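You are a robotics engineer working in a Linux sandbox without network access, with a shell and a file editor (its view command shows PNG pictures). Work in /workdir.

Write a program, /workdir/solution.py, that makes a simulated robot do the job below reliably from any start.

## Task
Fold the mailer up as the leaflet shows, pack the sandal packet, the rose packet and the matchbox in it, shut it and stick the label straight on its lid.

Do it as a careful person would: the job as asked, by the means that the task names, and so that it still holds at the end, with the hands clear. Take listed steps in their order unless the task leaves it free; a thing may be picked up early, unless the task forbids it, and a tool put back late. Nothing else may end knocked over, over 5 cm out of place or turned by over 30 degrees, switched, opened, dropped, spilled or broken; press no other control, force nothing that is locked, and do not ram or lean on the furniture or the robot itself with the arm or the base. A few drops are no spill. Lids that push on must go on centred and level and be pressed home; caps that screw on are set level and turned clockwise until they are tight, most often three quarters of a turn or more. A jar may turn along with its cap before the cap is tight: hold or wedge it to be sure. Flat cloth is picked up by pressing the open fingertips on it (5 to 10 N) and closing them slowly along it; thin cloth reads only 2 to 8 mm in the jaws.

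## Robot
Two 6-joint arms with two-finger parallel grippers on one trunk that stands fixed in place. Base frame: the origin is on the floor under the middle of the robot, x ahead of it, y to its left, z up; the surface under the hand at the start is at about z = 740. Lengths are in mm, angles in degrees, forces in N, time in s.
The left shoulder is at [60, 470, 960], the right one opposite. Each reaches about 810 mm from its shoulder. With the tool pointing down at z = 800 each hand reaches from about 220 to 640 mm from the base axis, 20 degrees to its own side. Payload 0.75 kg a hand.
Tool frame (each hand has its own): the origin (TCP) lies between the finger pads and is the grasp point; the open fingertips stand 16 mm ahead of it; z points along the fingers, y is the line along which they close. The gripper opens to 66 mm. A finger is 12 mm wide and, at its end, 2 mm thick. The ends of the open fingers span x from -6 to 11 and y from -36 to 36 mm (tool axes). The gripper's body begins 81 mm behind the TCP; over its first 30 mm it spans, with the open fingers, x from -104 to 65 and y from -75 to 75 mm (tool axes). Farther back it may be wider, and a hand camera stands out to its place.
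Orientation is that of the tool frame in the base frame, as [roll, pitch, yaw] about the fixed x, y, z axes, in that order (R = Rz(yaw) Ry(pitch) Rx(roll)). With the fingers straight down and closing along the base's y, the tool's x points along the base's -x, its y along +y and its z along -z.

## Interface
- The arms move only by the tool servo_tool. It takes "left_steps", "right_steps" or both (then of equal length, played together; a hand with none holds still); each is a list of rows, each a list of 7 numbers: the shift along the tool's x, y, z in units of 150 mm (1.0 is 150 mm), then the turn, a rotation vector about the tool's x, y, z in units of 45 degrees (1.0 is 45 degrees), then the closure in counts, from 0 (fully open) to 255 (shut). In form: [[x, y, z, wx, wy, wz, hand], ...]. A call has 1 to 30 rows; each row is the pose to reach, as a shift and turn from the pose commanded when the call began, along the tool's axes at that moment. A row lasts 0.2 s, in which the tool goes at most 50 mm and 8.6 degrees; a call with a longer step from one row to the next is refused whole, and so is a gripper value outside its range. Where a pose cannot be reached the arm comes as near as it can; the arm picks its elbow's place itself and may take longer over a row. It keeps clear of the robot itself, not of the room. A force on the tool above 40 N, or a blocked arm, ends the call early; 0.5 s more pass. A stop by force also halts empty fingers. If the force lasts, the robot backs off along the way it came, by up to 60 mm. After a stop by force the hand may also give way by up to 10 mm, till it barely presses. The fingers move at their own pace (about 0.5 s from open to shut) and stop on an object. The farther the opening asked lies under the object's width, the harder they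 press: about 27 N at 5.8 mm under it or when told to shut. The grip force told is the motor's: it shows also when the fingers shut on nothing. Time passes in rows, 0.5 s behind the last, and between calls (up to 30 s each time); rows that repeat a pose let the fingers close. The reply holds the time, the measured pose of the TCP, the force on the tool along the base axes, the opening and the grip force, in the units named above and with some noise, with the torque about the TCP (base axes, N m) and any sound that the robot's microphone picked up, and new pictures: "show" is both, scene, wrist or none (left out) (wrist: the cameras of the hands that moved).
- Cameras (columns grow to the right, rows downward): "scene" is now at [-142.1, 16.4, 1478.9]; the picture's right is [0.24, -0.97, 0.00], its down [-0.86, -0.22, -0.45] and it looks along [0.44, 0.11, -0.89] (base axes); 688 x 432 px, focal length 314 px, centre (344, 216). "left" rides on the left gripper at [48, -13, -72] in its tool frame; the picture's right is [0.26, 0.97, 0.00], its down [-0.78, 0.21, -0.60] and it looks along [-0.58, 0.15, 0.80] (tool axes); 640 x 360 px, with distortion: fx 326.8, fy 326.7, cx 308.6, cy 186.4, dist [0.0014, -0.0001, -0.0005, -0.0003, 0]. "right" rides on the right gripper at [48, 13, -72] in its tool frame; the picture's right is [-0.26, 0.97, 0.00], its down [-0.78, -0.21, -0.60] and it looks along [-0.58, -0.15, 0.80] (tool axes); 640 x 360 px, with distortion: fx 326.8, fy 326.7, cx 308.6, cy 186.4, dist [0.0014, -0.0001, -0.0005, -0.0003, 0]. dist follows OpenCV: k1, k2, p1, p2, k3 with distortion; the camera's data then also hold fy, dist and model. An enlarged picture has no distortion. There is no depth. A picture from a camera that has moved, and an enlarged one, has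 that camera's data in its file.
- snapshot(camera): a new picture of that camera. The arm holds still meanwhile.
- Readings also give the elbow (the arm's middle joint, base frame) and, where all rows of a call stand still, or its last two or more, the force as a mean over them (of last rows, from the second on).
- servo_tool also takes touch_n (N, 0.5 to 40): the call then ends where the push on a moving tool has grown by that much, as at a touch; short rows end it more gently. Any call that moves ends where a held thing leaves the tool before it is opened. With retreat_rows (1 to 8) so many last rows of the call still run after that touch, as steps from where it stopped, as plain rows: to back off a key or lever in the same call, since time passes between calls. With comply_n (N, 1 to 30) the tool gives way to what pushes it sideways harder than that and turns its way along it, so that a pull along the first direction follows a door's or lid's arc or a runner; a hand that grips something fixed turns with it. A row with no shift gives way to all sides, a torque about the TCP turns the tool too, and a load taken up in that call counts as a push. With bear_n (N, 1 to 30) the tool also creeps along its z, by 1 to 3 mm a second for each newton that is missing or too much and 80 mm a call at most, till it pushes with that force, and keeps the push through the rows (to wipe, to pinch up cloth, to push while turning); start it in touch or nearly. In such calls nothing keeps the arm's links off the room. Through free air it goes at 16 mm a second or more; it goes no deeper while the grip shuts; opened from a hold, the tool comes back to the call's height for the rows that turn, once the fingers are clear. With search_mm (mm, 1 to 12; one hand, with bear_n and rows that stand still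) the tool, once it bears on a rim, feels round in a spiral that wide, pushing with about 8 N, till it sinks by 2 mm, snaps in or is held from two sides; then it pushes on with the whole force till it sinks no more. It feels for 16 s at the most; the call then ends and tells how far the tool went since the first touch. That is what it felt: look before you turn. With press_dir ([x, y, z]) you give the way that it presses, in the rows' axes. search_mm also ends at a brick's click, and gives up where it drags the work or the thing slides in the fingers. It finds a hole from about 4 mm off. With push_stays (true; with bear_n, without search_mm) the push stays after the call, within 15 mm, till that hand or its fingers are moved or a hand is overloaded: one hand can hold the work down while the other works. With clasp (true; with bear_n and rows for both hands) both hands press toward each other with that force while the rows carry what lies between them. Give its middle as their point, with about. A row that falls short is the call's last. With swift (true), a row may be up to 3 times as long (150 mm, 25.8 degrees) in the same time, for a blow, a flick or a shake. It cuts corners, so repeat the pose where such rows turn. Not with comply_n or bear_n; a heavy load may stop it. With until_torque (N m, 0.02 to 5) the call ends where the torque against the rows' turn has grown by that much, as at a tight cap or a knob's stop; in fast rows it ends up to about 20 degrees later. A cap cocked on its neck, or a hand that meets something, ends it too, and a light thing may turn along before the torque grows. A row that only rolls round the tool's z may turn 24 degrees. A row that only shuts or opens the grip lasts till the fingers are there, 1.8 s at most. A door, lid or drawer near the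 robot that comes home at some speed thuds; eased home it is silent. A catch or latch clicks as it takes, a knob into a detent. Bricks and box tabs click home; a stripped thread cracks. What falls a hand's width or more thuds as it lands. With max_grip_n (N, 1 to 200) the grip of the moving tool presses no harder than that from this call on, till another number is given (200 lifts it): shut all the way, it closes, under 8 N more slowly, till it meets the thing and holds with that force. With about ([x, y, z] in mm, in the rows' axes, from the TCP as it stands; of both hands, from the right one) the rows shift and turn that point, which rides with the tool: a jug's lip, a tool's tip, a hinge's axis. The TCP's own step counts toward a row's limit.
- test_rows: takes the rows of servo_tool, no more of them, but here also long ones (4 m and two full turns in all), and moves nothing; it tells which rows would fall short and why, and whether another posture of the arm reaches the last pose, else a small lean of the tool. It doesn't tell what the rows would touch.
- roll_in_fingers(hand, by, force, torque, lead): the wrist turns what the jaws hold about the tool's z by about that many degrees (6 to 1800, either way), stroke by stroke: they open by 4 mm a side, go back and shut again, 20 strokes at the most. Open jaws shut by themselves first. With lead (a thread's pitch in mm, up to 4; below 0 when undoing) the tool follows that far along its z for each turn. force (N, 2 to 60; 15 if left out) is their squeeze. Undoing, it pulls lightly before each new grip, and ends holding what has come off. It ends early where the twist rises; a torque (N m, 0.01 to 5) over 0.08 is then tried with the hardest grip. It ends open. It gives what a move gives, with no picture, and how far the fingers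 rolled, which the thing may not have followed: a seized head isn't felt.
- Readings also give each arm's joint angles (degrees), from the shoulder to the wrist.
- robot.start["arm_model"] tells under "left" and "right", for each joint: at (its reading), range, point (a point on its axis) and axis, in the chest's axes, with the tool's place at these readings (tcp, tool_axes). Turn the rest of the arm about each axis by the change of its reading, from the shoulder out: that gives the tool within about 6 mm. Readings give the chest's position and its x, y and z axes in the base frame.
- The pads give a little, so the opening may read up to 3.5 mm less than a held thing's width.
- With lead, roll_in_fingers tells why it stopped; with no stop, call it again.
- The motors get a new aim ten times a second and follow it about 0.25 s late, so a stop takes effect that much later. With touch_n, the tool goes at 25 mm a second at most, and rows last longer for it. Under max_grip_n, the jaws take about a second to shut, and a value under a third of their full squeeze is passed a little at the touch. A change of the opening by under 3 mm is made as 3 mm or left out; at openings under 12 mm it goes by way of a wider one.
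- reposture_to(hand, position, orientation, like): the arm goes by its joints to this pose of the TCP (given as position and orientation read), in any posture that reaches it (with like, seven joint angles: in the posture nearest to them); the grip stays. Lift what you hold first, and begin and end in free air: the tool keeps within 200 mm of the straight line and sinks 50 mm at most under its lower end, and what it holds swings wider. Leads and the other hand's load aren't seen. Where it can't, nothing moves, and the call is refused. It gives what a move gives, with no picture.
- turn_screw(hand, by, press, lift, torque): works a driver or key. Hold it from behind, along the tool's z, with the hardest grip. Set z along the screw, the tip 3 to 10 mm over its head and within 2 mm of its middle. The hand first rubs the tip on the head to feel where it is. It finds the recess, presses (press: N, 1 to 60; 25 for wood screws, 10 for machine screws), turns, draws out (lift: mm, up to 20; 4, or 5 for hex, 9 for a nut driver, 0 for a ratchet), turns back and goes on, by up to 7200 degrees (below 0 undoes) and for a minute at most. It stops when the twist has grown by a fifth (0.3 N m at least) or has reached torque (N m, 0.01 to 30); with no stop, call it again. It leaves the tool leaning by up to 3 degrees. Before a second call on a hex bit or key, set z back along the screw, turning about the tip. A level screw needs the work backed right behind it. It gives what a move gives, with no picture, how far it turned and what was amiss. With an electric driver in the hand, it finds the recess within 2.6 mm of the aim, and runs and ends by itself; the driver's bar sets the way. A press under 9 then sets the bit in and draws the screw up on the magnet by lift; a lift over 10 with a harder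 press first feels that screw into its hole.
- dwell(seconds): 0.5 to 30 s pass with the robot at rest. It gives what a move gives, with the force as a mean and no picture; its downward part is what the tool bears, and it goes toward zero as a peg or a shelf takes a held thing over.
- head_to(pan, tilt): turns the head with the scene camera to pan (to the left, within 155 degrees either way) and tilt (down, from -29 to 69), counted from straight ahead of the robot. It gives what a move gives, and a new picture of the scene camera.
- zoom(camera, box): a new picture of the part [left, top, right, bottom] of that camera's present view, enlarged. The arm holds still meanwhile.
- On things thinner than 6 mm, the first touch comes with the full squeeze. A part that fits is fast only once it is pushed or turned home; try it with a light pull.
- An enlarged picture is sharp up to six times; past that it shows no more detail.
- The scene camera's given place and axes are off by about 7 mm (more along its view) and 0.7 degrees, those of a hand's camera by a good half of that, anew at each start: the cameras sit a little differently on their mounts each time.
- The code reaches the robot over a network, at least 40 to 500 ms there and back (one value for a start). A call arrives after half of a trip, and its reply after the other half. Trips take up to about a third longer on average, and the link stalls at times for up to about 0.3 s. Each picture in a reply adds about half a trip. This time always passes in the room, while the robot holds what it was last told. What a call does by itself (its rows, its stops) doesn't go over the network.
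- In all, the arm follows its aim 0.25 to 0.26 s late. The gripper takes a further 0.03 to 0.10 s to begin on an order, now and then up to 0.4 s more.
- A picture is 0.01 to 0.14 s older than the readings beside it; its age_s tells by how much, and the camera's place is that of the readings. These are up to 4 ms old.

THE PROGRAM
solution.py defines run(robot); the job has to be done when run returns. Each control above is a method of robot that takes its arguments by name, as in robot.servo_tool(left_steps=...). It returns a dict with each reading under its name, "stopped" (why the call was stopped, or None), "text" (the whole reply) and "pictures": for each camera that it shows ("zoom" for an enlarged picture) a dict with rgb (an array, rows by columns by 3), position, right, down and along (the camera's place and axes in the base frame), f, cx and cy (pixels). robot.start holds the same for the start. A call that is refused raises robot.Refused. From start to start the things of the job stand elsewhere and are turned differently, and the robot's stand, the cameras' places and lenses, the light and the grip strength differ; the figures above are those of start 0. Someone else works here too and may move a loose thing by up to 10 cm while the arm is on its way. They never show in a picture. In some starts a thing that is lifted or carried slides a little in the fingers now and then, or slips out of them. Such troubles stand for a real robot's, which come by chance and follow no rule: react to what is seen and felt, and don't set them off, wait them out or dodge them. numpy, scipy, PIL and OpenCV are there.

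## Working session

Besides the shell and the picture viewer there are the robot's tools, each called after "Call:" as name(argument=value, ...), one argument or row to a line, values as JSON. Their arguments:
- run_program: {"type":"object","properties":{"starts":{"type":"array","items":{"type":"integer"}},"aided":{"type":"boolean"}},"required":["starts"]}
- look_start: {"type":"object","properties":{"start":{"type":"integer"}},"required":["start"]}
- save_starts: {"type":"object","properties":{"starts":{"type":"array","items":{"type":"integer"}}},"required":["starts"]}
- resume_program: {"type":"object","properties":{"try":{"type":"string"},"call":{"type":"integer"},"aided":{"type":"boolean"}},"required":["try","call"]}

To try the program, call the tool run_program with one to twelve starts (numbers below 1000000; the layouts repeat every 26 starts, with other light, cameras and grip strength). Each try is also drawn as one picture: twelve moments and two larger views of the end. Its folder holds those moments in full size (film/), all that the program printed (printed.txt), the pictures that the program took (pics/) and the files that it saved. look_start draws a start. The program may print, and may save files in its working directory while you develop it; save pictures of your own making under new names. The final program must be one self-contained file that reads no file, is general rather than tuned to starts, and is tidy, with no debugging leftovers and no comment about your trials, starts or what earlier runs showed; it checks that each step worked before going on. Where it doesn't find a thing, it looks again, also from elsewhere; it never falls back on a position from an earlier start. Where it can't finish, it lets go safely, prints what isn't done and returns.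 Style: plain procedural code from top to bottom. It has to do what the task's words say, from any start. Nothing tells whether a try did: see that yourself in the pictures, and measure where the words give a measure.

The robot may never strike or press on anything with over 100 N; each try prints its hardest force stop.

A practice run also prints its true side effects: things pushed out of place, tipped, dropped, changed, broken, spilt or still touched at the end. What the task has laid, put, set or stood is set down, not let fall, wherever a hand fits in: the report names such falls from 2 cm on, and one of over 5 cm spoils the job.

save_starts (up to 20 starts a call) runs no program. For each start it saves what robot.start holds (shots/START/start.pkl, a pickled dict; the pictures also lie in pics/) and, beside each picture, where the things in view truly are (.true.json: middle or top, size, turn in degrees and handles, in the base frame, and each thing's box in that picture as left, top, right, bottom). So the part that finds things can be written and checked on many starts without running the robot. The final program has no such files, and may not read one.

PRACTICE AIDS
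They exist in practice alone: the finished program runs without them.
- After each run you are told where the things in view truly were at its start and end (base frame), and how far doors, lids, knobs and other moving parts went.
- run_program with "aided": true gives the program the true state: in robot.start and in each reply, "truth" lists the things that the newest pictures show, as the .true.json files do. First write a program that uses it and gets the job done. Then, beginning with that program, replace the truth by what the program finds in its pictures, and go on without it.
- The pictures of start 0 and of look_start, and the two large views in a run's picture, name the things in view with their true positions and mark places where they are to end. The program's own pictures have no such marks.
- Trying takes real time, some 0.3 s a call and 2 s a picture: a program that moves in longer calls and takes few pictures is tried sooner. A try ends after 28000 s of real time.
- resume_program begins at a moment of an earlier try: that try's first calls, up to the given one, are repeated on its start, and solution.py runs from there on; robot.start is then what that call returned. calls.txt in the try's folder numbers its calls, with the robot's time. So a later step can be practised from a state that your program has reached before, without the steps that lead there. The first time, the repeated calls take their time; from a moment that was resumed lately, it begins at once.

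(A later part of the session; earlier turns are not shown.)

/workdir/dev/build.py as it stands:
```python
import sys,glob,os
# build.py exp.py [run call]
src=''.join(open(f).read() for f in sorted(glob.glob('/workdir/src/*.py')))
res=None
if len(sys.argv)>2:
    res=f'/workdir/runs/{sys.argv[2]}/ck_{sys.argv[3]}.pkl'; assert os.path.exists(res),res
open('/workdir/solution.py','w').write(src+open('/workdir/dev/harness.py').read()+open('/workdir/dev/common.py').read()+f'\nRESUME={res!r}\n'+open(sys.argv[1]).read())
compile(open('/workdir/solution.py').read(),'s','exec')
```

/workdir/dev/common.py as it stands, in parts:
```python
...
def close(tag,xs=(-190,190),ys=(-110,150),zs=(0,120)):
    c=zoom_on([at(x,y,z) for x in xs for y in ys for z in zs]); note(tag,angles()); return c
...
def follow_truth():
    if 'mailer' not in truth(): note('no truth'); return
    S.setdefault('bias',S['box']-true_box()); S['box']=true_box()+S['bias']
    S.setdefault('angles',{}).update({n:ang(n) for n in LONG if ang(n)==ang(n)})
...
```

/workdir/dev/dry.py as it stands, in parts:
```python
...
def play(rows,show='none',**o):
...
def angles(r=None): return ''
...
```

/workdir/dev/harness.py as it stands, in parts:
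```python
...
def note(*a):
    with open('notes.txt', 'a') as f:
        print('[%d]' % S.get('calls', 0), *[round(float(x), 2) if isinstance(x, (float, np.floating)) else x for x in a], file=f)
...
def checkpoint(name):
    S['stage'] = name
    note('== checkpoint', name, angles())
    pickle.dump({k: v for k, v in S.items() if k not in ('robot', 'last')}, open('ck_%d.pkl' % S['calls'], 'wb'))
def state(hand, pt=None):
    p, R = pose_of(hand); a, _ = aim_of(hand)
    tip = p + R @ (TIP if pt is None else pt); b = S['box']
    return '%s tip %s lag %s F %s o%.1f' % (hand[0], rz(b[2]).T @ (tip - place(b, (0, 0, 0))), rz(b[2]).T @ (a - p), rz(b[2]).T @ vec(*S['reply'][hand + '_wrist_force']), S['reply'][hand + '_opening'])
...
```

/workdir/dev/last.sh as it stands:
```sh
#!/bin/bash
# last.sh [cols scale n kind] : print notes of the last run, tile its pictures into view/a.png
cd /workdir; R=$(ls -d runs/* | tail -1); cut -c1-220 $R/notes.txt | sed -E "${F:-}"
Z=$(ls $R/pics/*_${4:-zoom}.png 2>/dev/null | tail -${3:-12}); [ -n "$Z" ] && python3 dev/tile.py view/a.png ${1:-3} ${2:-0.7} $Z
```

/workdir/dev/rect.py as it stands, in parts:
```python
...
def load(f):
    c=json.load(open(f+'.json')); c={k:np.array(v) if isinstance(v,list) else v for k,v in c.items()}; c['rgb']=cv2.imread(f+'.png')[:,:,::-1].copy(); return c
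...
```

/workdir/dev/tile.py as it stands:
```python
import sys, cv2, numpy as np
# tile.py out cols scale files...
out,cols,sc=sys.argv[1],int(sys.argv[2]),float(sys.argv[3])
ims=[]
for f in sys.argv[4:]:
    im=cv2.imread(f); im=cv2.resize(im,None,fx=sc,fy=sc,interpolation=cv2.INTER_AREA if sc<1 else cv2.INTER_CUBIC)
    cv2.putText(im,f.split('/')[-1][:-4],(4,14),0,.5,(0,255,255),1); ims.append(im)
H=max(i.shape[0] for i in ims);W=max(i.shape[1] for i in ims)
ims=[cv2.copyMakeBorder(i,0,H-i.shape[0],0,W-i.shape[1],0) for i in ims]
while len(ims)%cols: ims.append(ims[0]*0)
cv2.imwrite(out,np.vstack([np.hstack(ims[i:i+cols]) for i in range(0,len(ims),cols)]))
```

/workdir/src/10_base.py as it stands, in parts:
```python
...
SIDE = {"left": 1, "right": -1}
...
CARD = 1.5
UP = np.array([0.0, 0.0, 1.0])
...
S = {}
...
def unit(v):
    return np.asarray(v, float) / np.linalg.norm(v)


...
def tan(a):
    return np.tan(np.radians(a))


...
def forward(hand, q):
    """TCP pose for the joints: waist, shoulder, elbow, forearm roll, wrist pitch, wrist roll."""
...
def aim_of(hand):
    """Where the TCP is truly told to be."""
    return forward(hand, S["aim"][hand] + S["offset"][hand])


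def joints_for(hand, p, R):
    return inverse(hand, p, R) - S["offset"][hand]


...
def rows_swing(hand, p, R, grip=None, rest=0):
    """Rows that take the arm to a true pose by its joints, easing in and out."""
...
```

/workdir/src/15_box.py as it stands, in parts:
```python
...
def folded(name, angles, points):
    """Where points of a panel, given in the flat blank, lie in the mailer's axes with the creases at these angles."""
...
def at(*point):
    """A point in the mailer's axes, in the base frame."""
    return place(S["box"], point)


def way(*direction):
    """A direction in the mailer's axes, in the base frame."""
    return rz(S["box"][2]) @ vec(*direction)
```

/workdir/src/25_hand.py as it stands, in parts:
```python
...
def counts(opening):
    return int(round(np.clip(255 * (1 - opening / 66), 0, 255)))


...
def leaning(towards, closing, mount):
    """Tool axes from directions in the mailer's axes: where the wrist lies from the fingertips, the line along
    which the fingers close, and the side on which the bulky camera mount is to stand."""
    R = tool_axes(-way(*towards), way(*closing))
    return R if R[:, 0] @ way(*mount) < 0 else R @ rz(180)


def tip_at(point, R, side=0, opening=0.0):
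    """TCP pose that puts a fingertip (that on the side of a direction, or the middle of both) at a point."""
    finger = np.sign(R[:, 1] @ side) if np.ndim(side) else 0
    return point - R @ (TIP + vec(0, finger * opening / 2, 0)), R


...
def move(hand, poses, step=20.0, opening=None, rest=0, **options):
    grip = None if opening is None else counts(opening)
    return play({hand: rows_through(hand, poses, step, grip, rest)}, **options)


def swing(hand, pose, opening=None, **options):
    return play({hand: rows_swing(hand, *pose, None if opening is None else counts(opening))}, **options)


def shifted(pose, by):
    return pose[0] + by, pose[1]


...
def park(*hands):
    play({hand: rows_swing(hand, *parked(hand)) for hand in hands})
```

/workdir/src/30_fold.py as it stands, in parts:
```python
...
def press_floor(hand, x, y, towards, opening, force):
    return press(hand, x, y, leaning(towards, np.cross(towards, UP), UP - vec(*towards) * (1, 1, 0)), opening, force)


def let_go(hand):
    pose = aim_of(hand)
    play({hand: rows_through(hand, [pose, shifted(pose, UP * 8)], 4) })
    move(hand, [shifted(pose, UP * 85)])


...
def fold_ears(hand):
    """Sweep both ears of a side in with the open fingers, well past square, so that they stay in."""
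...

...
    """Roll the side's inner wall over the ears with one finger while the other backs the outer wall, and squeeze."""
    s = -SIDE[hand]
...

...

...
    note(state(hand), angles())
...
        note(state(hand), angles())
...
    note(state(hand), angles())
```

```bash
cd /workdir; python3 - <<'E'
import json,glob
d=json.load(open(glob.glob('shots/13/pics/*scene*.true.json')[0]))
L=d if isinstance(d,list) else d.get('things',d)
for t in L:
    if 'mailer' in t['name'] or 'label' in t['name']: print(json.dumps(t)[:420])
E
```

```text
{"name": "mailer", "centre": [345.0, -61.0, 741.0], "size": [171.0, 102.0, 2.0], "yaw": -97.0, "tilt": 0, "foot_top_z": [740.0, 742.0], "box": [345, 274, 419, 322]}
{"name": "mailer inside", "top": [349.0, -62.0, 742.0], "size": [132.0, 76.0], "yaw": -97.0}
{"name": "label", "centre": [575.0, 231.0, 815.0], "size": [60.0, 80.0, 0.0], "yaw": -82.0, "tilt": 0, "foot_top_z": [815.0, 816.0], "box": [268, 195, 291, 216]}
{"name": "mailer right inner wall", "centre": [326.0, -222.0, 741.0], "handles": [[324.0, -238.0, 741.0]], "moves": "turns", "axis": [-0.99, 0.12, 0.0], "pivot": [329.0, -199.0, 741.0], "now": 0.0, "shut_open": [90.0, 0.0], "box": [440, 289, 461, 328]}
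{"name": "mailer right wall top", "centre": [329.0, -197.0, 741.0], "moves": "turns", "axis": [-0.99, 0.12, 0.0], "pivot": [329.0, -194.0, 741.0], "now": -0.0, "shut_open": [90.0, 0.0], "box": [438, 289, 440, 325]}
{"name": "mailer right outer wall", "centre": [332.0, -170.0, 741.0], "moves": "turns", "axis": [-0.99, 0.12, 0.0], "pivot": [335.0, -146.0, 741.0], "now": -0.0, "shut_open": [90.0, 0.0], "box": [417, 285, 439, 326]}
{"name": "mailer right back ear", "centre": [405.0, -174.0, 741.0], "handles": [[399.0, -191.0, 741.0]], "moves": "turns", "axis": [-0.99, 0.12, 0.0], "pivot": [410.0, -153.0, 741.0], "now": 0.0, "shut_open": [90.0, 0.0], "box": [418, 270, 437, 287]}
{"name": "mailer right front ear", "centre": [260.0, -157.0, 741.0], "handles": [[261.0, -175.0, 741.0]], "moves": "turns", "axis": [-0.99, 0.12, 0.0], "pivot": [260.0, -135.0, 741.0], "now": -0.0, "shut_open": [90.0, 0.0], "box": [415, 323, 437, 342]}
{"name": "mailer right lid wing", "centre": [483.0, -173.0, 741.0], "handles": [[493.0, -189.0, 741.0]], "moves": "turns", "axis": [-0.99, 0.12, 0.0], "pivot": [483.0, -156.0, 741.0], "now": 0.0, "shut_open": [90.0, 0.0], "box": [417, 242, 432, 269]}
{"name": "mailer back wall", "centre": [419.0, -70.0, 741.0], "moves": "turns", "axis": [-0.12, -0.99, 0.0], "pivot": [395.0, -67.0, 741.0], "now": -0.0, "shut_open": [90.0, 0.0], "box": [353, 260, 419, 285]}
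{"name": "mailer front wall", "centre": [271.0, -52.0, 741.0], "moves": "turns", "axis": [0.12, 0.99, 0.0], "pivot": [294.0, -55.0, 741.0], "now": 0.0, "shut_open": [90.0, 0.0], "box": [342, 310, 417, 341]}
{"name": "mailer left front ear", "centre": [284.0, 52.0, 741.0], "handles": [[290.0, 69.0, 741.0]], "moves": "turns", "axis": [0.99, -0.12, 0.0], "pivot": [280.0, 30.0, 741.0], "now": -0.0, "shut_open": [90.0, 0.0], "box": [324, 307, 346, 328]}
```

```bash
cd /workdir
python3 - <<'E'
s=open('src/30_fold.py').read()
i=s.index('def roll_side')
s=s[:i]+'''def roll_side(hand, outer=86):
    """Roll the side's inner wall over the ears with one finger while the other backs the outer wall, and squeeze."""
    s = -SIDE[hand]
    inward = way(-s, 0, 0)

    def row(outer, fold, back=0.0):
        creases = {hand + " outer": outer, hand + " top": fold / 2, hand + " inner": fold / 2}
        tip, under = folded(hand + " inner", creases, [(s * 176.7, -3, -back), (s * 176.7, -3, 1 - back)])
        R = leaning((s * tan(np.clip((90 - fold) * 0.4, 0, 24)), -0.25, 1), (1, 0, 0), (0, 1, 0))
        opening = np.clip(88.5 - s * tip[0], 0, 44) if fold > 90 else 44
        p, R = tip_at(at(*tip), R, inward, opening)
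        return joints_for(hand, p, R), counts(opening), way(*(under - tip)) * (0 if back else 1.5)

    swing(hand, shifted(forward(hand, row(45, 20, 10)[0] + S["offset"][hand]), UP * 50), 44, max_grip_n=200)
    move(hand, [forward(hand, row(45, 20, 10)[0] + S["offset"][hand])], step=12)
    play({hand: [row(o, 20) for o in np.linspace(45, 75, 8)] + [row(o, f) for o, f in np.linspace((77, 25), (outer, 60), 7)]}, show='both')
    note(state(hand), angles())
    for f0 in (60, 90, 120, 140, 160):
        play({hand: [row(outer + max(0, f - 120) / 15, f) for f in np.linspace(f0, f0 + (30 if f0 < 120 else 20), 7)[[1, 2, 3, 4, 5, 6, 6]]]}, show='both')
        note(state(hand), angles())
    move(hand, [aim_of(hand)], opening=0, rest=4, show='both')
    note(state(hand), angles())
'''
open('src/30_fold.py','w').write(s)
E
cat > dev/e9.py <<'E'
def experiment():
    roll_side('right'); close('pinched', xs=(0,120),ys=(-80,80),zs=(0, 80)); checkpoint('pinched')
    move('right',[aim_of('right')],opening=30,rest=3,show='both'); note(state('right'), angles())
    move('right',[shifted(aim_of('right'),UP*90)]); park('right'); close('end', zs=(0, 200))
E
python3 dev/build.py dev/e9.py 024_start13 121 && python3 dev/dry.py
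```

```text
dry run done
```

Call:
resume_program(
  try="024_start13",
  call=121,
  aided=true,
)

```text
start 13: the program ran to its end; ended at 369 s after 15 calls; force stops 0; side effects: order is still touched; picture: runs/027_start13/film.png
truly, at the start (base frame, mm): mailer middle [345.0, -61.0, 741.0], turned -97.0 degrees; sandal packet middle [479.0, -261.0, 751.0], turned 126.0 degrees; mailer inside top [349.0, -62.0, 742.0], turned -97.0 degrees; rose packet middle [578.0, -277.0, 751.0], turned -85.0 degrees; matchbox middle [311.0, -288.0, 748.0], turned -100.0 degrees; label middle [575.0, 231.0, 815.0], turned -82.0 degrees; mailer right inner wall middle [326.0, -222.0, 741.0], turned to 0.0 degrees (shut 90.0, open 0.0); mailer right wall top middle [329.0, -197.0, 741.0], turned to -0.0 degrees (shut 90.0, open 0.0); mailer right outer wall middle [332.0, -170.0, 741.0], turned to -0.0 degrees (shut 90.0, open 0.0); mailer right back ear middle [405.0, -174.0, 741.0], turned to 0.0 degrees (shut 90.0, open 0.0); green pot middle [330.0, -360.0, 762.0], turned -90.0 degrees; mailer right front ear middle [260.0, -157.0, 741.0], turned to -0.0 degrees (shut 90.0, open 0.0); mailer right lid wing middle [483.0, -173.0, 741.0], turned to 0.0 degrees (shut 90.0, open 0.0); mailer back wall middle [419.0, -70.0, 741.0], turned to -0.0 degrees (shut 90.0, open 0.0); mailer front wall middle [271.0, -52.0, 741.0], turned to 0.0 degrees (shut 90.0, open 0.0); mailer left front ear middle [284.0, 52.0, 741.0], turned to -0.0 degrees (shut 90.0, open 0.0)
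truly, at the end (base frame, mm): mailer middle [348.0, -25.0, 741.0], turned -95.0 degrees; sandal packet middle [479.0, -261.0, 751.0], turned 126.0 degrees; mailer inside top [352.0, -26.0, 742.0], turned -95.0 degrees; rose packet middle [578.0, -277.0, 751.0], turned -85.0 degrees; matchbox middle [311.0, -288.0, 748.0], turned -100.0 degrees; label middle [575.0, 231.0, 815.0], turned -82.0 degrees; mailer left outer wall middle [358.0, 84.0, 741.0], turned to 0.6 degrees (shut 90.0, open 0.0); mailer left front ear middle [301.0, 85.0, 762.0], turned to -0.0 degrees (shut 90.0, open 0.0); mailer left back ear middle [418.0, 74.0, 761.0], turned to 0.0 degrees (shut 90.0, open 0.0); mailer left wall top middle [361.0, 111.0, 742.0], turned to -0.0 degrees (shut 90.0, open 0.0); mailer front wall middle [291.0, -20.0, 764.0], turned to 73.8 degrees (shut 90.0, open 0.0); mailer back wall middle [409.0, -31.0, 763.0], turned to 64.8 degrees (shut 90.0, open 0.0); mailer left inner wall middle [363.0, 136.0, 742.0], turned to -0.0 degrees (shut 90.0, open 0.0); mailer left lid wing middle [450.0, 61.0, 831.0], turned to -0.6 degrees (shut 90.0, open 0.0); mailer lid middle [440.0, -34.0, 830.0], turned to -0.2 degrees (shut 90.0, open 0.0); mailer right front ear middle [303.0, -110.0, 768.0], turned to 75.8 degrees (shut 90.0, open 0.0)
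truly, parts that move: mailer right inner wall turns from 90 (shut) to 0 (open) degrees: 0 at the start, 0 to 116.5 on the way, 86.1 at the end; mailer right wall top turns from 90 (shut) to 0 (open) degrees: -0 at the start, -0 to 26.3 on the way, 15 at the end; mailer right outer wall turns from 90 (shut) to 0 (open) degrees: -0 at the start, -0 to 94.2 on the way, 75.2 at the end; mailer right back ear turns from 90 (shut) to 0 (open) degrees: 0 at the start, 0 to 99.1 on the way, 82.3 at the end; mailer right front ear turns from 90 (shut) to 0 (open) degrees: -0 at the start, -0 to 103 on the way, 75.8 at the end; mailer right lid wing turns from 90 (shut) to 0 (open) degrees: 0 at the start, 0 to 0 on the way, 0 at the end; mailer back wall turns from 90 (shut) to 0 (open) degrees: -0 at the start, -0 to 64.8 on the way, 64.8 at the end; mailer front wall turns from 90 (shut) to 0 (open) degrees: 0 at the start, 0 to 73.8 on the way, 73.8 at the end
```

```bash
cd /workdir; F='s/\[348.*t0//' dev/last.sh 4 0.55 8 scene; ls runs/027_start13/pics | grep png | tr '\n' ' '; python3 dev/tile.py view/a.png 3 0.7 $(ls runs/027_start13/pics/*_right.png | tail -7) $(ls runs/027_start13/pics/*_zoom.png | tail -2)
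```

```text
[124] r tip [76.5 -2.3 70.5] lag [0.8 0.4 0.2] F [ 8.  -4.4  1.7] o44.0  F=73 B=64 eLF=0 eRF=103 eLB=0 eRB=99 oL=0 oR=94 tR=16 iR=35
[125] r tip [71.  -3.4 55.1] lag [-1.   0.4  0.8] F [ 9.3 -3.8  2.8] o44.0  F=73 B=64 eLF=0 eRF=101 eLB=0 eRB=98 oL=0 oR=94 tR=18 iR=69
[126] r tip [71.6 -1.  33.7] lag [-2.  -2.   1.8] F [-1.4 -0.4  4.7] o37.9  F=73 B=64 eLF=0 eRF=90 eLB=0 eRB=91 oL=0 oR=90 tR=17 iR=108
[127] r tip [70.5 -0.7 27.5] lag [ 2.2 -2.1 -4.3] F [-2.5  0.6 10.3] o32.6  F=73 B=64 eLF=0 eRF=90 eLB=0 eRB=90 oL=0 oR=90 tR=19 iR=114
[128] r tip [73.  -0.3 26.4] lag [  4.7  -2.4 -11.7] F [-0.6 -2.6 22.4] o27.2  F=73 B=64 eLF=0 eRF=91 eLB=0 eRB=90 oL=0 oR=90 tR=22 iL=0 iR=116
[129] r tip [73.5 -0.2 26.1] lag [ 10.2  -2.5 -15.2] F [-10.9   1.7   9.9] o25.9  F=73 B=64 eLF=0 eRF=90 eLB=0 eRB=90 oL=0 oR=90 tR=25 iL=0 iR=115
[130] r tip [73.8 -0.2 26.1] lag [  9.8  -2.4 -15.2] F [ 2.3 -2.   6.8] o25.0  F=74 B=65 eLF=0 eRF=91 eLB=0 eRB=90 oL=0 oR=90 tR=26 iL=0 iR=115
[131] pinched  F=74 B=65 eLF=0 eRF=91 eLB=0 eRB=90 oL=0 oR=90 tL=0 tR=26 iR=115
[131] == checkpoint pinched  F=74 B=65 eLF=0 eRF=91 eLB=0 eRB=90 oL=0 oR=90 tL=0 tR=26 iR=115
[132] r tip [71.3 -0.4 26.7] lag [ 12.3  -2.2 -15.8] F [-2.7  0.3  5. ] o31.4  F=74 eLF=0 eRF=90 eLB=0 eRB=89 oL=0 oR=90 tL=0 tR=24 iR=111
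[133]   !! stopped in row 3 (right hand): the held thing left the tool; the commanded pose is now the measured one
[136] end  F=74 B=65 eLF=0 eRF=76 eLB=0 oL=1 tL=0 iL=0 lid=0 wL=-1
160_right.png 160_scene.png 161_right.png 161_scene.png 162_right.png 162_scene.png 163_right.png 163_scene.png 164_right.png 164_scene.png 165_right.png 165_scene.png 166_right.png 166_scene.png 167_zoom.png 168_right.png 168_scene.png 172_zoom.png 
```

View /workdir/view/a.png

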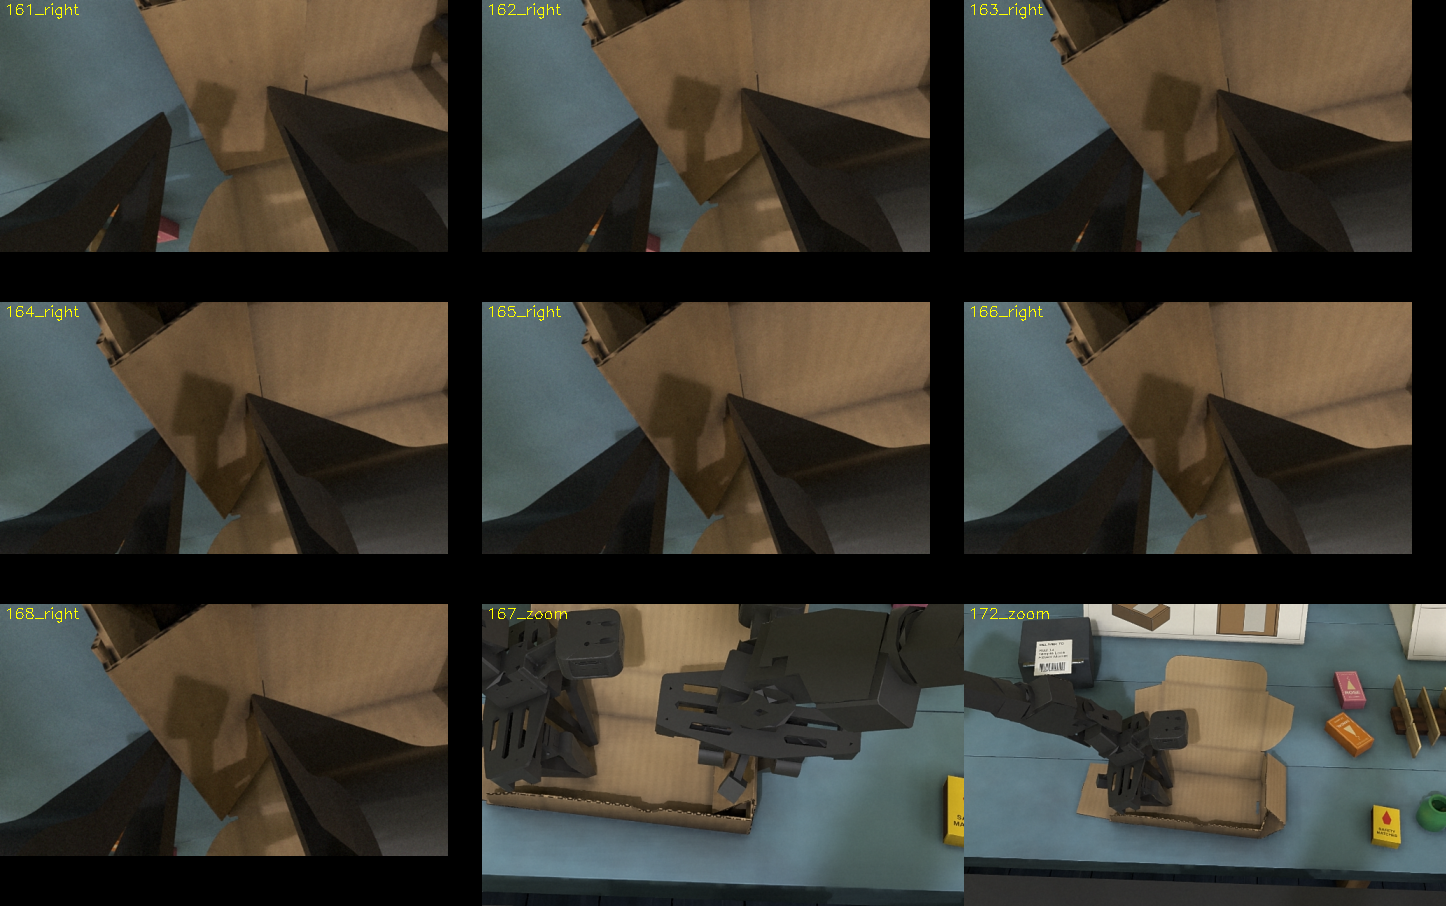

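```bash
cd /workdir
cat >> src/30_fold.py <<'E'


def hold_walls(hand):
    """Press on the top edges of a side's ears and draw them together: that stands both walls up and holds the box."""
    s = -SIDE[hand]
    rest = {name: S["angles"][name] for name in ("front", "back", hand + " front ear", hand + " back ear")}
    upright = dict(rest, front=91, back=91)

    def row(share, push, lift=0.0):
        creases = {name: rest[name] + (upright[name] - rest[name]) * share for name in rest}
        front = folded(hand + " front ear", creases, (s * 124, -85.5, CARD / 2))
        back = folded(hand + " back ear", creases, (s * 119, 88.4, CARD / 2))
        across = unit((back - front) * (0, 1, 1))
        R = leaning(np.cross((1, 0, 0), across) + (0.2 * s, 0, 0), across, (-s, 0, 0))
        opening = np.linalg.norm(back - front) - 1
        return joints_for(hand, *tip_at(at(*(front + back) / 2) + UP * lift, R)), counts(opening), -UP * push

    above = forward(hand, row(0, 0, 10)[0] + S["offset"][hand])
    play({hand: rows_swing(hand, *shifted(above, way(s * 30, 0, 30)), row(0, 0)[1])}, max_grip_n=200)
    move(hand, [above], step=10, rest=2, show='both')
    note(state(hand), angles())
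    play({hand: [row(0, 0, 6), row(0, 0, 3), row(0, 0), row(0, 2), row(0, 3), row(0, 3)]}, show='both')
    note(state(hand), angles())
    for a in (0, 0.5):
        play({hand: [row(t, 3 + 2 * t) for t in np.linspace(a, a + 0.5, 6)]}, show='both')
        note(state(hand), angles())
    play({hand: [row(1, f) for f in (7, 9, 10, 10)]}, show='both')
    note(state(hand), angles())
E
cat > dev/e10.py <<'E'
def experiment():
    S['angles'].update({'front':74,'back':64,'left front ear':74,'left back ear':74}); S['watch']=['lid','tuck','left wing','right wing']
    let_go('left'); park('left')
    press_floor('right', 40, -5, (0.55, -0.1, 1), 24, 14)
    fold_ears('left'); close('ears'); follow_truth(); checkpoint('left ears')
    let_go('right'); park('right')
    hold_walls('left'); close('held', zs=(0, 200)); checkpoint('held')
E
python3 dev/build.py dev/e10.py 024_start13 121 && python3 dev/dry.py
```

```text
fold_ears:774<experiment:6 left feeder -10.1 cam
fold_ears:776<experiment:6 left feeder -10.1 cam
fold_ears:778<experiment:6 left feeder -10.1 cam
fold_ears:782<experiment:6 left feeder -10.1 cam
fold_ears:785<experiment:6 left feeder -10.1 cam
dry run done
```

Call:
resume_program(
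  try="024_start13",
  call=121,
  aided=true,
)

```text
start 13: the program ran to its end; ended at 406 s after 26 calls; force stops 0; side effects: order left back ear is still touched; order left dust is still touched; picture: runs/028_start13/film.png
truly, at the start (base frame, mm): mailer middle [345.0, -61.0, 741.0], turned -97.0 degrees; sandal packet middle [479.0, -261.0, 751.0], turned 126.0 degrees; mailer inside top [349.0, -62.0, 742.0], turned -97.0 degrees; rose packet middle [578.0, -277.0, 751.0], turned -85.0 degrees; matchbox middle [311.0, -288.0, 748.0], turned -100.0 degrees; label middle [575.0, 231.0, 815.0], turned -82.0 degrees; mailer right inner wall middle [326.0, -222.0, 741.0], turned to 0.0 degrees (shut 90.0, open 0.0); mailer right wall top middle [329.0, -197.0, 741.0], turned to -0.0 degrees (shut 90.0, open 0.0); mailer right outer wall middle [332.0, -170.0, 741.0], turned to -0.0 degrees (shut 90.0, open 0.0); mailer right back ear middle [405.0, -174.0, 741.0], turned to 0.0 degrees (shut 90.0, open 0.0); green pot middle [330.0, -360.0, 762.0], turned -90.0 degrees; mailer right front ear middle [260.0, -157.0, 741.0], turned to -0.0 degrees (shut 90.0, open 0.0); mailer right lid wing middle [483.0, -173.0, 741.0], turned to 0.0 degrees (shut 90.0, open 0.0); mailer back wall middle [419.0, -70.0, 741.0], turned to -0.0 degrees (shut 90.0, open 0.0); mailer front wall middle [271.0, -52.0, 741.0], turned to 0.0 degrees (shut 90.0, open 0.0); mailer left front ear middle [284.0, 52.0, 741.0], turned to -0.0 degrees (shut 90.0, open 0.0)
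truly, at the end (base frame, mm): mailer middle [348.0, -26.0, 742.0], turned -95.0 degrees; sandal packet middle [479.0, -261.0, 751.0], turned 126.0 degrees; mailer inside top [352.0, -26.0, 743.0], turned -95.0 degrees; rose packet middle [578.0, -277.0, 751.0], turned -85.0 degrees; matchbox middle [311.0, -288.0, 748.0], turned -100.0 degrees; label middle [575.0, 231.0, 815.0], turned -82.0 degrees; mailer left back ear middle [390.0, 62.0, 765.0], turned to 69.1 degrees (shut 90.0, open 0.0); mailer left front ear middle [322.0, 68.0, 767.0], turned to 70.5 degrees (shut 90.0, open 0.0); mailer left outer wall middle [359.0, 84.0, 741.0], turned to 0.6 degrees (shut 90.0, open 0.0); mailer left wall top middle [361.0, 110.0, 741.0], turned to -0.0 degrees (shut 90.0, open 0.0); mailer left lid wing middle [419.0, 64.0, 840.0], turned to -0.8 degrees (shut 90.0, open 0.0); mailer left inner wall middle [363.0, 135.0, 741.0], turned to -0.0 degrees (shut 90.0, open 0.0); mailer back wall middle [402.0, -30.0, 766.0], turned to 83.9 degrees (shut 90.0, open 0.0); mailer front wall middle [294.0, -20.0, 765.0], turned to 79.8 degrees (shut 90.0, open 0.0); mailer lid middle [410.0, -30.0, 839.0], turned to -0.4 degrees (shut 90.0, open 0.0); mailer tuck flap middle [418.0, -31.0, 909.0], turned to 0.2 degrees (shut 90.0, open 0.0)
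truly, parts that move: mailer right inner wall turns from 90 (shut) to 0 (open) degrees: 0 at the start, 0 to 12.8 on the way, 11.9 at the end; mailer right wall top turns from 90 (shut) to 0 (open) degrees: -0 at the start, -0 to 1.3 on the way, 0.5 at the end; mailer right outer wall turns from 90 (shut) to 0 (open) degrees: -0 at the start, -0 to 52.5 on the way, 43.2 at the end; mailer right back ear turns from 90 (shut) to 0 (open) degrees: 0 at the start, 0 to 74.3 on the way, 73 at the end; mailer right front ear turns from 90 (shut) to 0 (open) degrees: -0 at the start, -0 to 75.2 on the way, 74.2 at the end; mailer right lid wing turns from 90 (shut) to 0 (open) degrees: 0 at the start, -1.4 to 0 on the way, -1.4 at the end; mailer back wall turns from 90 (shut) to 0 (open) degrees: -0 at the start, -0 to 83.9 on the way, 83.9 at the end; mailer front wall turns from 90 (shut) to 0 (open) degrees: 0 at the start, 0 to 80.5 on the way, 79.8 at the end
```

```bash
cd /workdir; F='s/y-95 t0//' dev/last.sh 4 0.55 8 scene; R=$(ls -d runs/* | tail -1); python3 dev/tile.py view/a.png 3 0.7 $(ls $R/pics/*_zoom.png | tail -4) $(ls $R/pics/*_left.png | tail -5)
```

```text
[129] l tip [-113.3   41.2   19.2] lag [ 4.8 -3.4 -0.2] F [-9.7 -9.3  3.2] o65.9 [349, -25, 741] y-96 t0 F=73 eRF=75 eLB=0 eRB=74 oL=0 oR=43 tL=0 tR=0 iL=0 wL=-4
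[130] l tip [-71.4  -4.4  20.7] lag [ 0.1 -0.7 -1.7] F [-7.  -7.8  2.7] o65.9
[131] ear [349, -25, 741] y-96 t0 F=73 B=65 eLF=0 eRF=75 eLB=120 eRB=73 oL=0 oR=43 tL=0 tR=0
[132] l tip [-107.8  -38.3   21.3] lag [-0.6  0.5 -2.3] F [-5.6 -5.5  2.5] o65.9 [349, -25, 741] y-96 t0 F=73 B=65 eLF=0 eRF=75 eRB=73 oL=0 oR=43 tL=0 tR=0 iL=0
[133] l tip [-73.6   2.   19.3] lag [ 1.6 -2.  -0.3] F [-7.8 -7.   2.8] o65.9
[134] ears [349, -25, 741] y-96 t0 F=78 B=64 eLF=126 eRF=75 eLB=123 eRB=73 oL=0 oR=43 tL=0 tR=0
[137] ears [349, -25, 741] y-96 t0 F=76 B=64 eLF=75 eRF=75 eLB=74 eRB=73 oR=43 tL=0 tR=0 iR=12
[137] == checkpoint left ears [349, -25, 741] y-96 t0 F=76 B=64 eLF=75 eRF=75 eLB=74 eRB=73 oR=43 tL=0 tR=0 iR=12
[142] l tip [-92.9   7.4  58.8] lag [-0.7  0.2 -2.2] F [-7.2 -6.3  2.6] o57.0 [349, -25, 741] y-96 t0 F=76 B=64 eLF=75 eLB=74 oL=0 tL=0 iL=0 lid=0 tuck=0 wL=0
[143] l tip [-93.4   5.6  45.8] lag [-0.2  1.9  0.8] F [-0.2  0.4  7.1] o56.6 [348, -25, 741]  F=78 B=64 eLF=73 eLB=74 oL=0 tL=0 iL=0 lid=0 tuck=0 wL=0
[144] l tip [-95.2   4.5  42.1] lag [ 1.6  0.3 -0.1] F [7.7 7.3 0.4] o40.6 [348, -25, 741]  F=80 B=75 eLF=73 eLB=71 oL=0 tL=0 iL=0 lid=0 tuck=0 wL=0
[145] l tip [-94.4   2.5  38.6] lag [ 0.7 -0.  -2.5] F [-7.1 -5.7  9.6] o27.8 [348, -26, 741]  F=79 B=83 eLF=72 eLB=71 oL=0 tL=0 iL=0 lid=0 tuck=0 wL=0
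[146] l tip [-95.8   2.8  37.7] lag [ 2.2 -0.3 -1.6] F [-2.  -1.  17.1] o28.0 [348, -26, 742] y-95 t1 F=80 B=84 eLF=71 eLB=69 oL=1 tL=0 iL=0 lid=0 tuck=0 wL=-1
[147] held [348, -26, 742] y-95 t1 F=80 B=84 eLF=70 eLB=69 oL=1 tL=0 iL=0 lid=0 tuck=0 wL=-1
[147] == checkpoint held [348, -26, 742] y-95 t1 F=80 B=84 eLF=70 eLB=69 oL=1 tL=0 iL=0 lid=0 tuck=0 wL=-1
```

View /workdir/view/a.png

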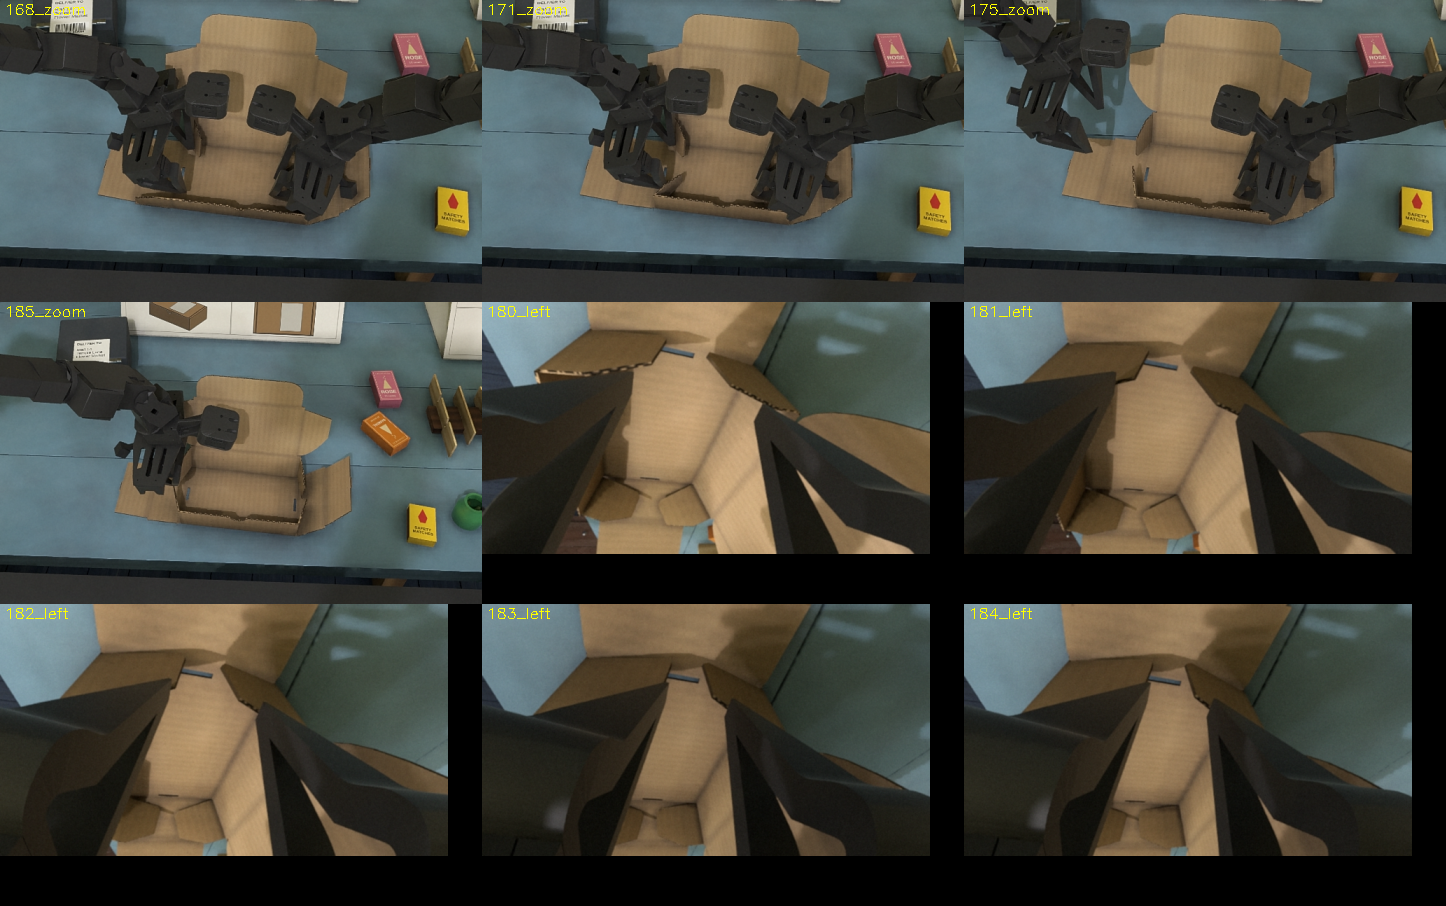

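```bash
cd /workdir; python3 - <<'E'
s=open('src/30_fold.py').read()
i=s.index('def hold_walls')
s=s[:i]+'''def hold_walls(hand):
    """Press on the top edges of a side's ears and draw them together: that stands both walls up and holds the box."""
    s = -SIDE[hand]

    def on_edge(wall, y):
        end = 1 if wall == "back" else -1
        edge = folded(f"{hand} {wall} ear", S["angles"], [(s * 105.5, end * 96, CARD / 2), (s * 130.3, end * 82, CARD / 2)])
        return edge[0] + (edge[1] - edge[0]) * (y - edge[0, 1]) / (edge[1, 1] - edge[0, 1])

    first = np.array([on_edge("front", -27), on_edge("back", 39)])
    last = np.array([(first[0, 0], -13, 35), (first[1, 0], 13, 35)])

    def row(share, push, lift=0.0):
        front, back = first + (last - first) * share
        R = leaning(np.cross((1, 0, 0), unit((back - front) * (0, 1, 1))) + (0.2 * s, 0, 0), back - front, (-s, 0, 0))
        opening = np.linalg.norm(back - front) - 1
        return joints_for(hand, *tip_at(at(*(front + back) / 2) + UP * lift, R)), counts(opening), -UP * push

    above = forward(hand, row(0, 0, 10)[0] + S["offset"][hand])
    play({hand: rows_swing(hand, *shifted(above, way(s * 30, 0, 30)), row(0, 0)[1])}, max_grip_n=200)
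    move(hand, [above], step=10, rest=2)
    play({hand: [row(0, 0, 6), row(0, 0, 3), row(0, 0), row(0, 3), row(0, 5), row(0, 5)]}, show='both')
    note(state(hand), angles())
    for a in (0, 0.5):
        play({hand: [row(t, 5 + 2 * t) for t in np.linspace(a, a + 0.5, 6)]}, show='both')
        note(state(hand), angles())
    play({hand: [row(1, f) for f in (8, 9, 9)]}, show='both')
    note(state(hand), angles())
'''
open('src/30_fold.py','w').write(s)
E
cat > dev/e10.py <<'E'
def experiment():
    S['watch']=['lid','tuck','left wing','right wing']
    let_go('right'); park('right')
    hold_walls('left'); close('held', zs=(0, 200)); follow_truth(); checkpoint('held')
    roll_side('right'); close('pinched', xs=(0,120),ys=(-80,80),zs=(0, 80)); checkpoint('pinched')
    move('right',[aim_of('right')],opening=30,rest=3,show='both'); note(state('right'), angles())
    move('right',[shifted(aim_of('right'),UP*90)]); park('right'); close('end', zs=(0, 200))
E
python3 dev/build.py dev/e10.py 028_start13 137 && python3 dev/dry.py
```

```text
roll_side:823<experiment:6 hands 5.1 d405 bar
dry run done
```

Call:
resume_program(
  try="028_start13",
  call=137,
  aided=true,
)

```text
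start 13: the program ran to its end; ended at 433 s after 24 calls; force stops 0; side effects: order left back ear is still touched; order left dust is still touched; picture: runs/029_start13/film.png
truly, at the start (base frame, mm): mailer middle [345.0, -61.0, 741.0], turned -97.0 degrees; sandal packet middle [479.0, -261.0, 751.0], turned 126.0 degrees; mailer inside top [349.0, -62.0, 742.0], turned -97.0 degrees; rose packet middle [578.0, -277.0, 751.0], turned -85.0 degrees; matchbox middle [311.0, -288.0, 748.0], turned -100.0 degrees; label middle [575.0, 231.0, 815.0], turned -82.0 degrees; mailer right inner wall middle [326.0, -222.0, 741.0], turned to 0.0 degrees (shut 90.0, open 0.0); mailer right wall top middle [329.0, -197.0, 741.0], turned to -0.0 degrees (shut 90.0, open 0.0); mailer right outer wall middle [332.0, -170.0, 741.0], turned to -0.0 degrees (shut 90.0, open 0.0); mailer right back ear middle [405.0, -174.0, 741.0], turned to 0.0 degrees (shut 90.0, open 0.0); green pot middle [330.0, -360.0, 762.0], turned -90.0 degrees; mailer right front ear middle [260.0, -157.0, 741.0], turned to -0.0 degrees (shut 90.0, open 0.0); mailer right lid wing middle [483.0, -173.0, 741.0], turned to 0.0 degrees (shut 90.0, open 0.0); mailer back wall middle [419.0, -70.0, 741.0], turned to -0.0 degrees (shut 90.0, open 0.0); mailer front wall middle [271.0, -52.0, 741.0], turned to 0.0 degrees (shut 90.0, open 0.0); mailer left front ear middle [284.0, 52.0, 741.0], turned to -0.0 degrees (shut 90.0, open 0.0)
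truly, at the end (base frame, mm): mailer middle [348.0, -24.0, 742.0], turned -97.0 degrees; sandal packet middle [479.0, -261.0, 751.0], turned 126.0 degrees; mailer inside top [352.0, -25.0, 743.0], turned -97.0 degrees; rose packet middle [578.0, -277.0, 751.0], turned -85.0 degrees; matchbox middle [311.0, -288.0, 748.0], turned -100.0 degrees; label middle [575.0, 231.0, 815.0], turned -82.0 degrees; mailer left back ear middle [392.0, 61.0, 767.0], turned to 73.9 degrees (shut 90.0, open 0.0); mailer left front ear middle [321.0, 70.0, 768.0], turned to 71.2 degrees (shut 90.0, open 0.0); mailer left outer wall middle [361.0, 85.0, 741.0], turned to 0.9 degrees (shut 90.0, open 0.0); mailer left wall top middle [364.0, 111.0, 741.0], turned to -0.0 degrees (shut 90.0, open 0.0); mailer left lid wing middle [429.0, 63.0, 839.0], turned to -0.3 degrees (shut 90.0, open 0.0); mailer left inner wall middle [366.0, 137.0, 741.0], turned to -0.0 degrees (shut 90.0, open 0.0); mailer back wall middle [403.0, -30.0, 765.0], turned to 79.7 degrees (shut 90.0, open 0.0); mailer lid middle [418.0, -31.0, 838.0], turned to -1.8 degrees (shut 90.0, open 0.0); mailer front wall middle [291.0, -17.0, 764.0], turned to 73.6 degrees (shut 90.0, open 0.0); mailer tuck flap middle [433.0, -33.0, 907.0], turned to 0.2 degrees (shut 90.0, open 0.0)
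truly, parts that move: mailer right inner wall turns from 90 (shut) to 0 (open) degrees: 0 at the start, -0.2 to 12.8 on the way, 10.3 at the end; mailer right wall top turns from 90 (shut) to 0 (open) degrees: -0 at the start, -7.4 to 2.3 on the way, 2.3 at the end; mailer right outer wall turns from 90 (shut) to 0 (open) degrees: -0 at the start, -0 to 89.9 on the way, 75.3 at the end; mailer right back ear turns from 90 (shut) to 0 (open) degrees: 0 at the start, 0 to 89.4 on the way, 79.3 at the end; mailer right front ear turns from 90 (shut) to 0 (open) degrees: -0 at the start, -0 to 89.4 on the way, 84.4 at the end; mailer right lid wing turns from 90 (shut) to 0 (open) degrees: 0 at the start, -1.4 to 0 on the way, -1.4 at the end; mailer back wall turns from 90 (shut) to 0 (open) degrees: -0 at the start, -0 to 81.2 on the way, 79.7 at the end; mailer front wall turns from 90 (shut) to 0 (open) degrees: 0 at the start, 0 to 82.8 on the way, 73.6 at the end
```

```bash
cd /workdir; F='s/y-95 t0//' dev/last.sh 4 0.55 8 scene; R=$(ls -d runs/* | tail -1); python3 dev/tile.py view/a.png 3 0.7 $(ls $R/pics/*_zoom.png | tail -3) $(ls $R/pics/*_right.png | tail -6)
```

```text
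[143] l tip [-95.    5.9  46.3] lag [2.3 0.1 1.2] F [-5.6 -4.2  7.4] o65.6 [349, -25, 741] y-96 t0 F=79 B=65 eLF=69 eLB=72 oL=0 tL=0 iL=0 lid=0 tuck=0 wL=0
[144] l tip [-93.9   2.8  42.1] lag [ 1.3  0.3 -0.9] F [ 2.7  2.8 10.7] o43.4 [349, -25, 741] y-96 t0 F=83 B=81 eLF=71 eLB=74 oL=0 tL=0 iL=0 lid=-1 tuck=0 wL=0
[145] l tip [-92.5   8.3  42.4] lag [ 0.1 -8.  -7.4] F [-6.5 -4.8 14.2] o25.0 [349, -25, 741] y-96 t0 F=79 B=79 eLF=71 eLB=75 oL=0 tL=0 iL=0 lid=-1 tuck=0 wL=-1
[146] l tip [-92.3   8.3  42.5] lag [-0.1 -8.  -7.5] F [ 2.1  4.1 17.9] o25.0 [349, -25, 741] y-96 t0 F=79 B=79 eLF=71 eLB=76 oL=0 tL=0 iL=0 lid=-1 tuck=0 wL=-1
[147] held [349, -25, 741] y-96 t0 F=79 B=79 eLF=71 eLB=76 oL=0 tL=0 iL=0 lid=-1 tuck=0 wL=-1
[147] == checkpoint held [349, -25, 741] y-96 t0 F=79 B=79 eLF=71 eLB=76 oL=0 tL=0 iL=0 lid=-1 tuck=0 wL=-1
[150] r tip [77.8 -2.3 70.5] lag [-0.5  0.5  0.2] F [ 8.4 -4.8  1.4] o44.5 [348, -25, 742] y-96 t1 eLF=71 eRF=85 eLB=74 eRB=86 oL=1 oR=76 tL=0 tR=1 iR=12 wL=-1
[151] r tip [72.1 -2.2 54.5] lag [-2.  -0.8  1.4] F [ 9.1 -4.5  1.5] o44.5 [348, -25, 742] y-96 t1 eLF=71 eRF=87 eLB=74 eRB=88 oL=1 oR=82 tL=0 tR=1 iR=12 wL=-1
[152] r tip [71.7 -1.5 33.7] lag [-2.2 -1.5  1.8] F [-2.2  0.8  3.4] o38.6 [348, -25, 742] y-96 t1 eLF=71 eRF=88 eLB=74 eRB=88 oL=1 oR=84 tL=0 tR=1 iR=12 wL=-1
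[153] r tip [76.5 -0.4 21.8] lag [-3.7 -2.5  1.4] F [-1.8 -0.7  4.7] o31.0 [348, -25, 742] y-96 t1 eLF=71 eRF=87 eLB=74 eRB=87 oL=1 oR=81 tL=0 tR=1 iR=12 wL=-1
[154] r tip [80.9  0.9 15.9] lag [-2.9 -3.8 -1.2] F [-5.4  1.4 11. ] o21.1 [348, -26, 741] y-96 t0 eLF=71 eRF=87 eLB=74 eRB=88 oL=1 oR=82 tL=0 tR=0 iR=10 wL=-1
[155] r tip [84.2  0.8 16.2] lag [-0.  -3.6 -5.3] F [-7.3  2.9  1.9] o9.3 [348, -25, 741] y-96 t0 eLF=71 eRF=89 eLB=74 eRB=89 oL=1 oR=88 tL=0 tR=-7 iR=1 wL=-1
[156] r tip [85.6  1.4 16. ] lag [-1.3 -4.3 -5.2] F [ 6.2 -2.1  1.7] o1.4 [349, -25, 741] y-96 t0 eLF=71 eRF=89 eLB=74 eRB=89 oL=1 oR=90 tL=0 tR=-7 iR=0 wL=-1
[157] pinched [349, -25, 741] y-96 t0 eLF=71 eRF=89 eLB=74 eRB=89 oL=1 oR=90 tL=0 tR=-7 iL=0 iR=0 wL=-1
[157] == checkpoint pinched [349, -25, 741] y-96 t0 eLF=71 eRF=89 eLB=74 eRB=89 oL=1 oR=90 tL=0 tR=-7 iL=0 iR=0 wL=-1
[158] r tip [81.7  0.1 16.6] lag [ 2.3 -2.9 -5.7] F [ 1.3  0.1 -0.6] o30.6 [349, -25, 741] y-96 t0 eLF=71 eRF=84 eLB=74 eRB=86 oL=1 oR=75 tL=0 tR=1 iL=0 iR=9 wL=-1
[161] end [348, -24, 742] y-97 t0 F=74 B=80 eLF=71 eLB=74 oL=1 tL=0 iL=0 lid=-2 tuck=0 wL=0
```

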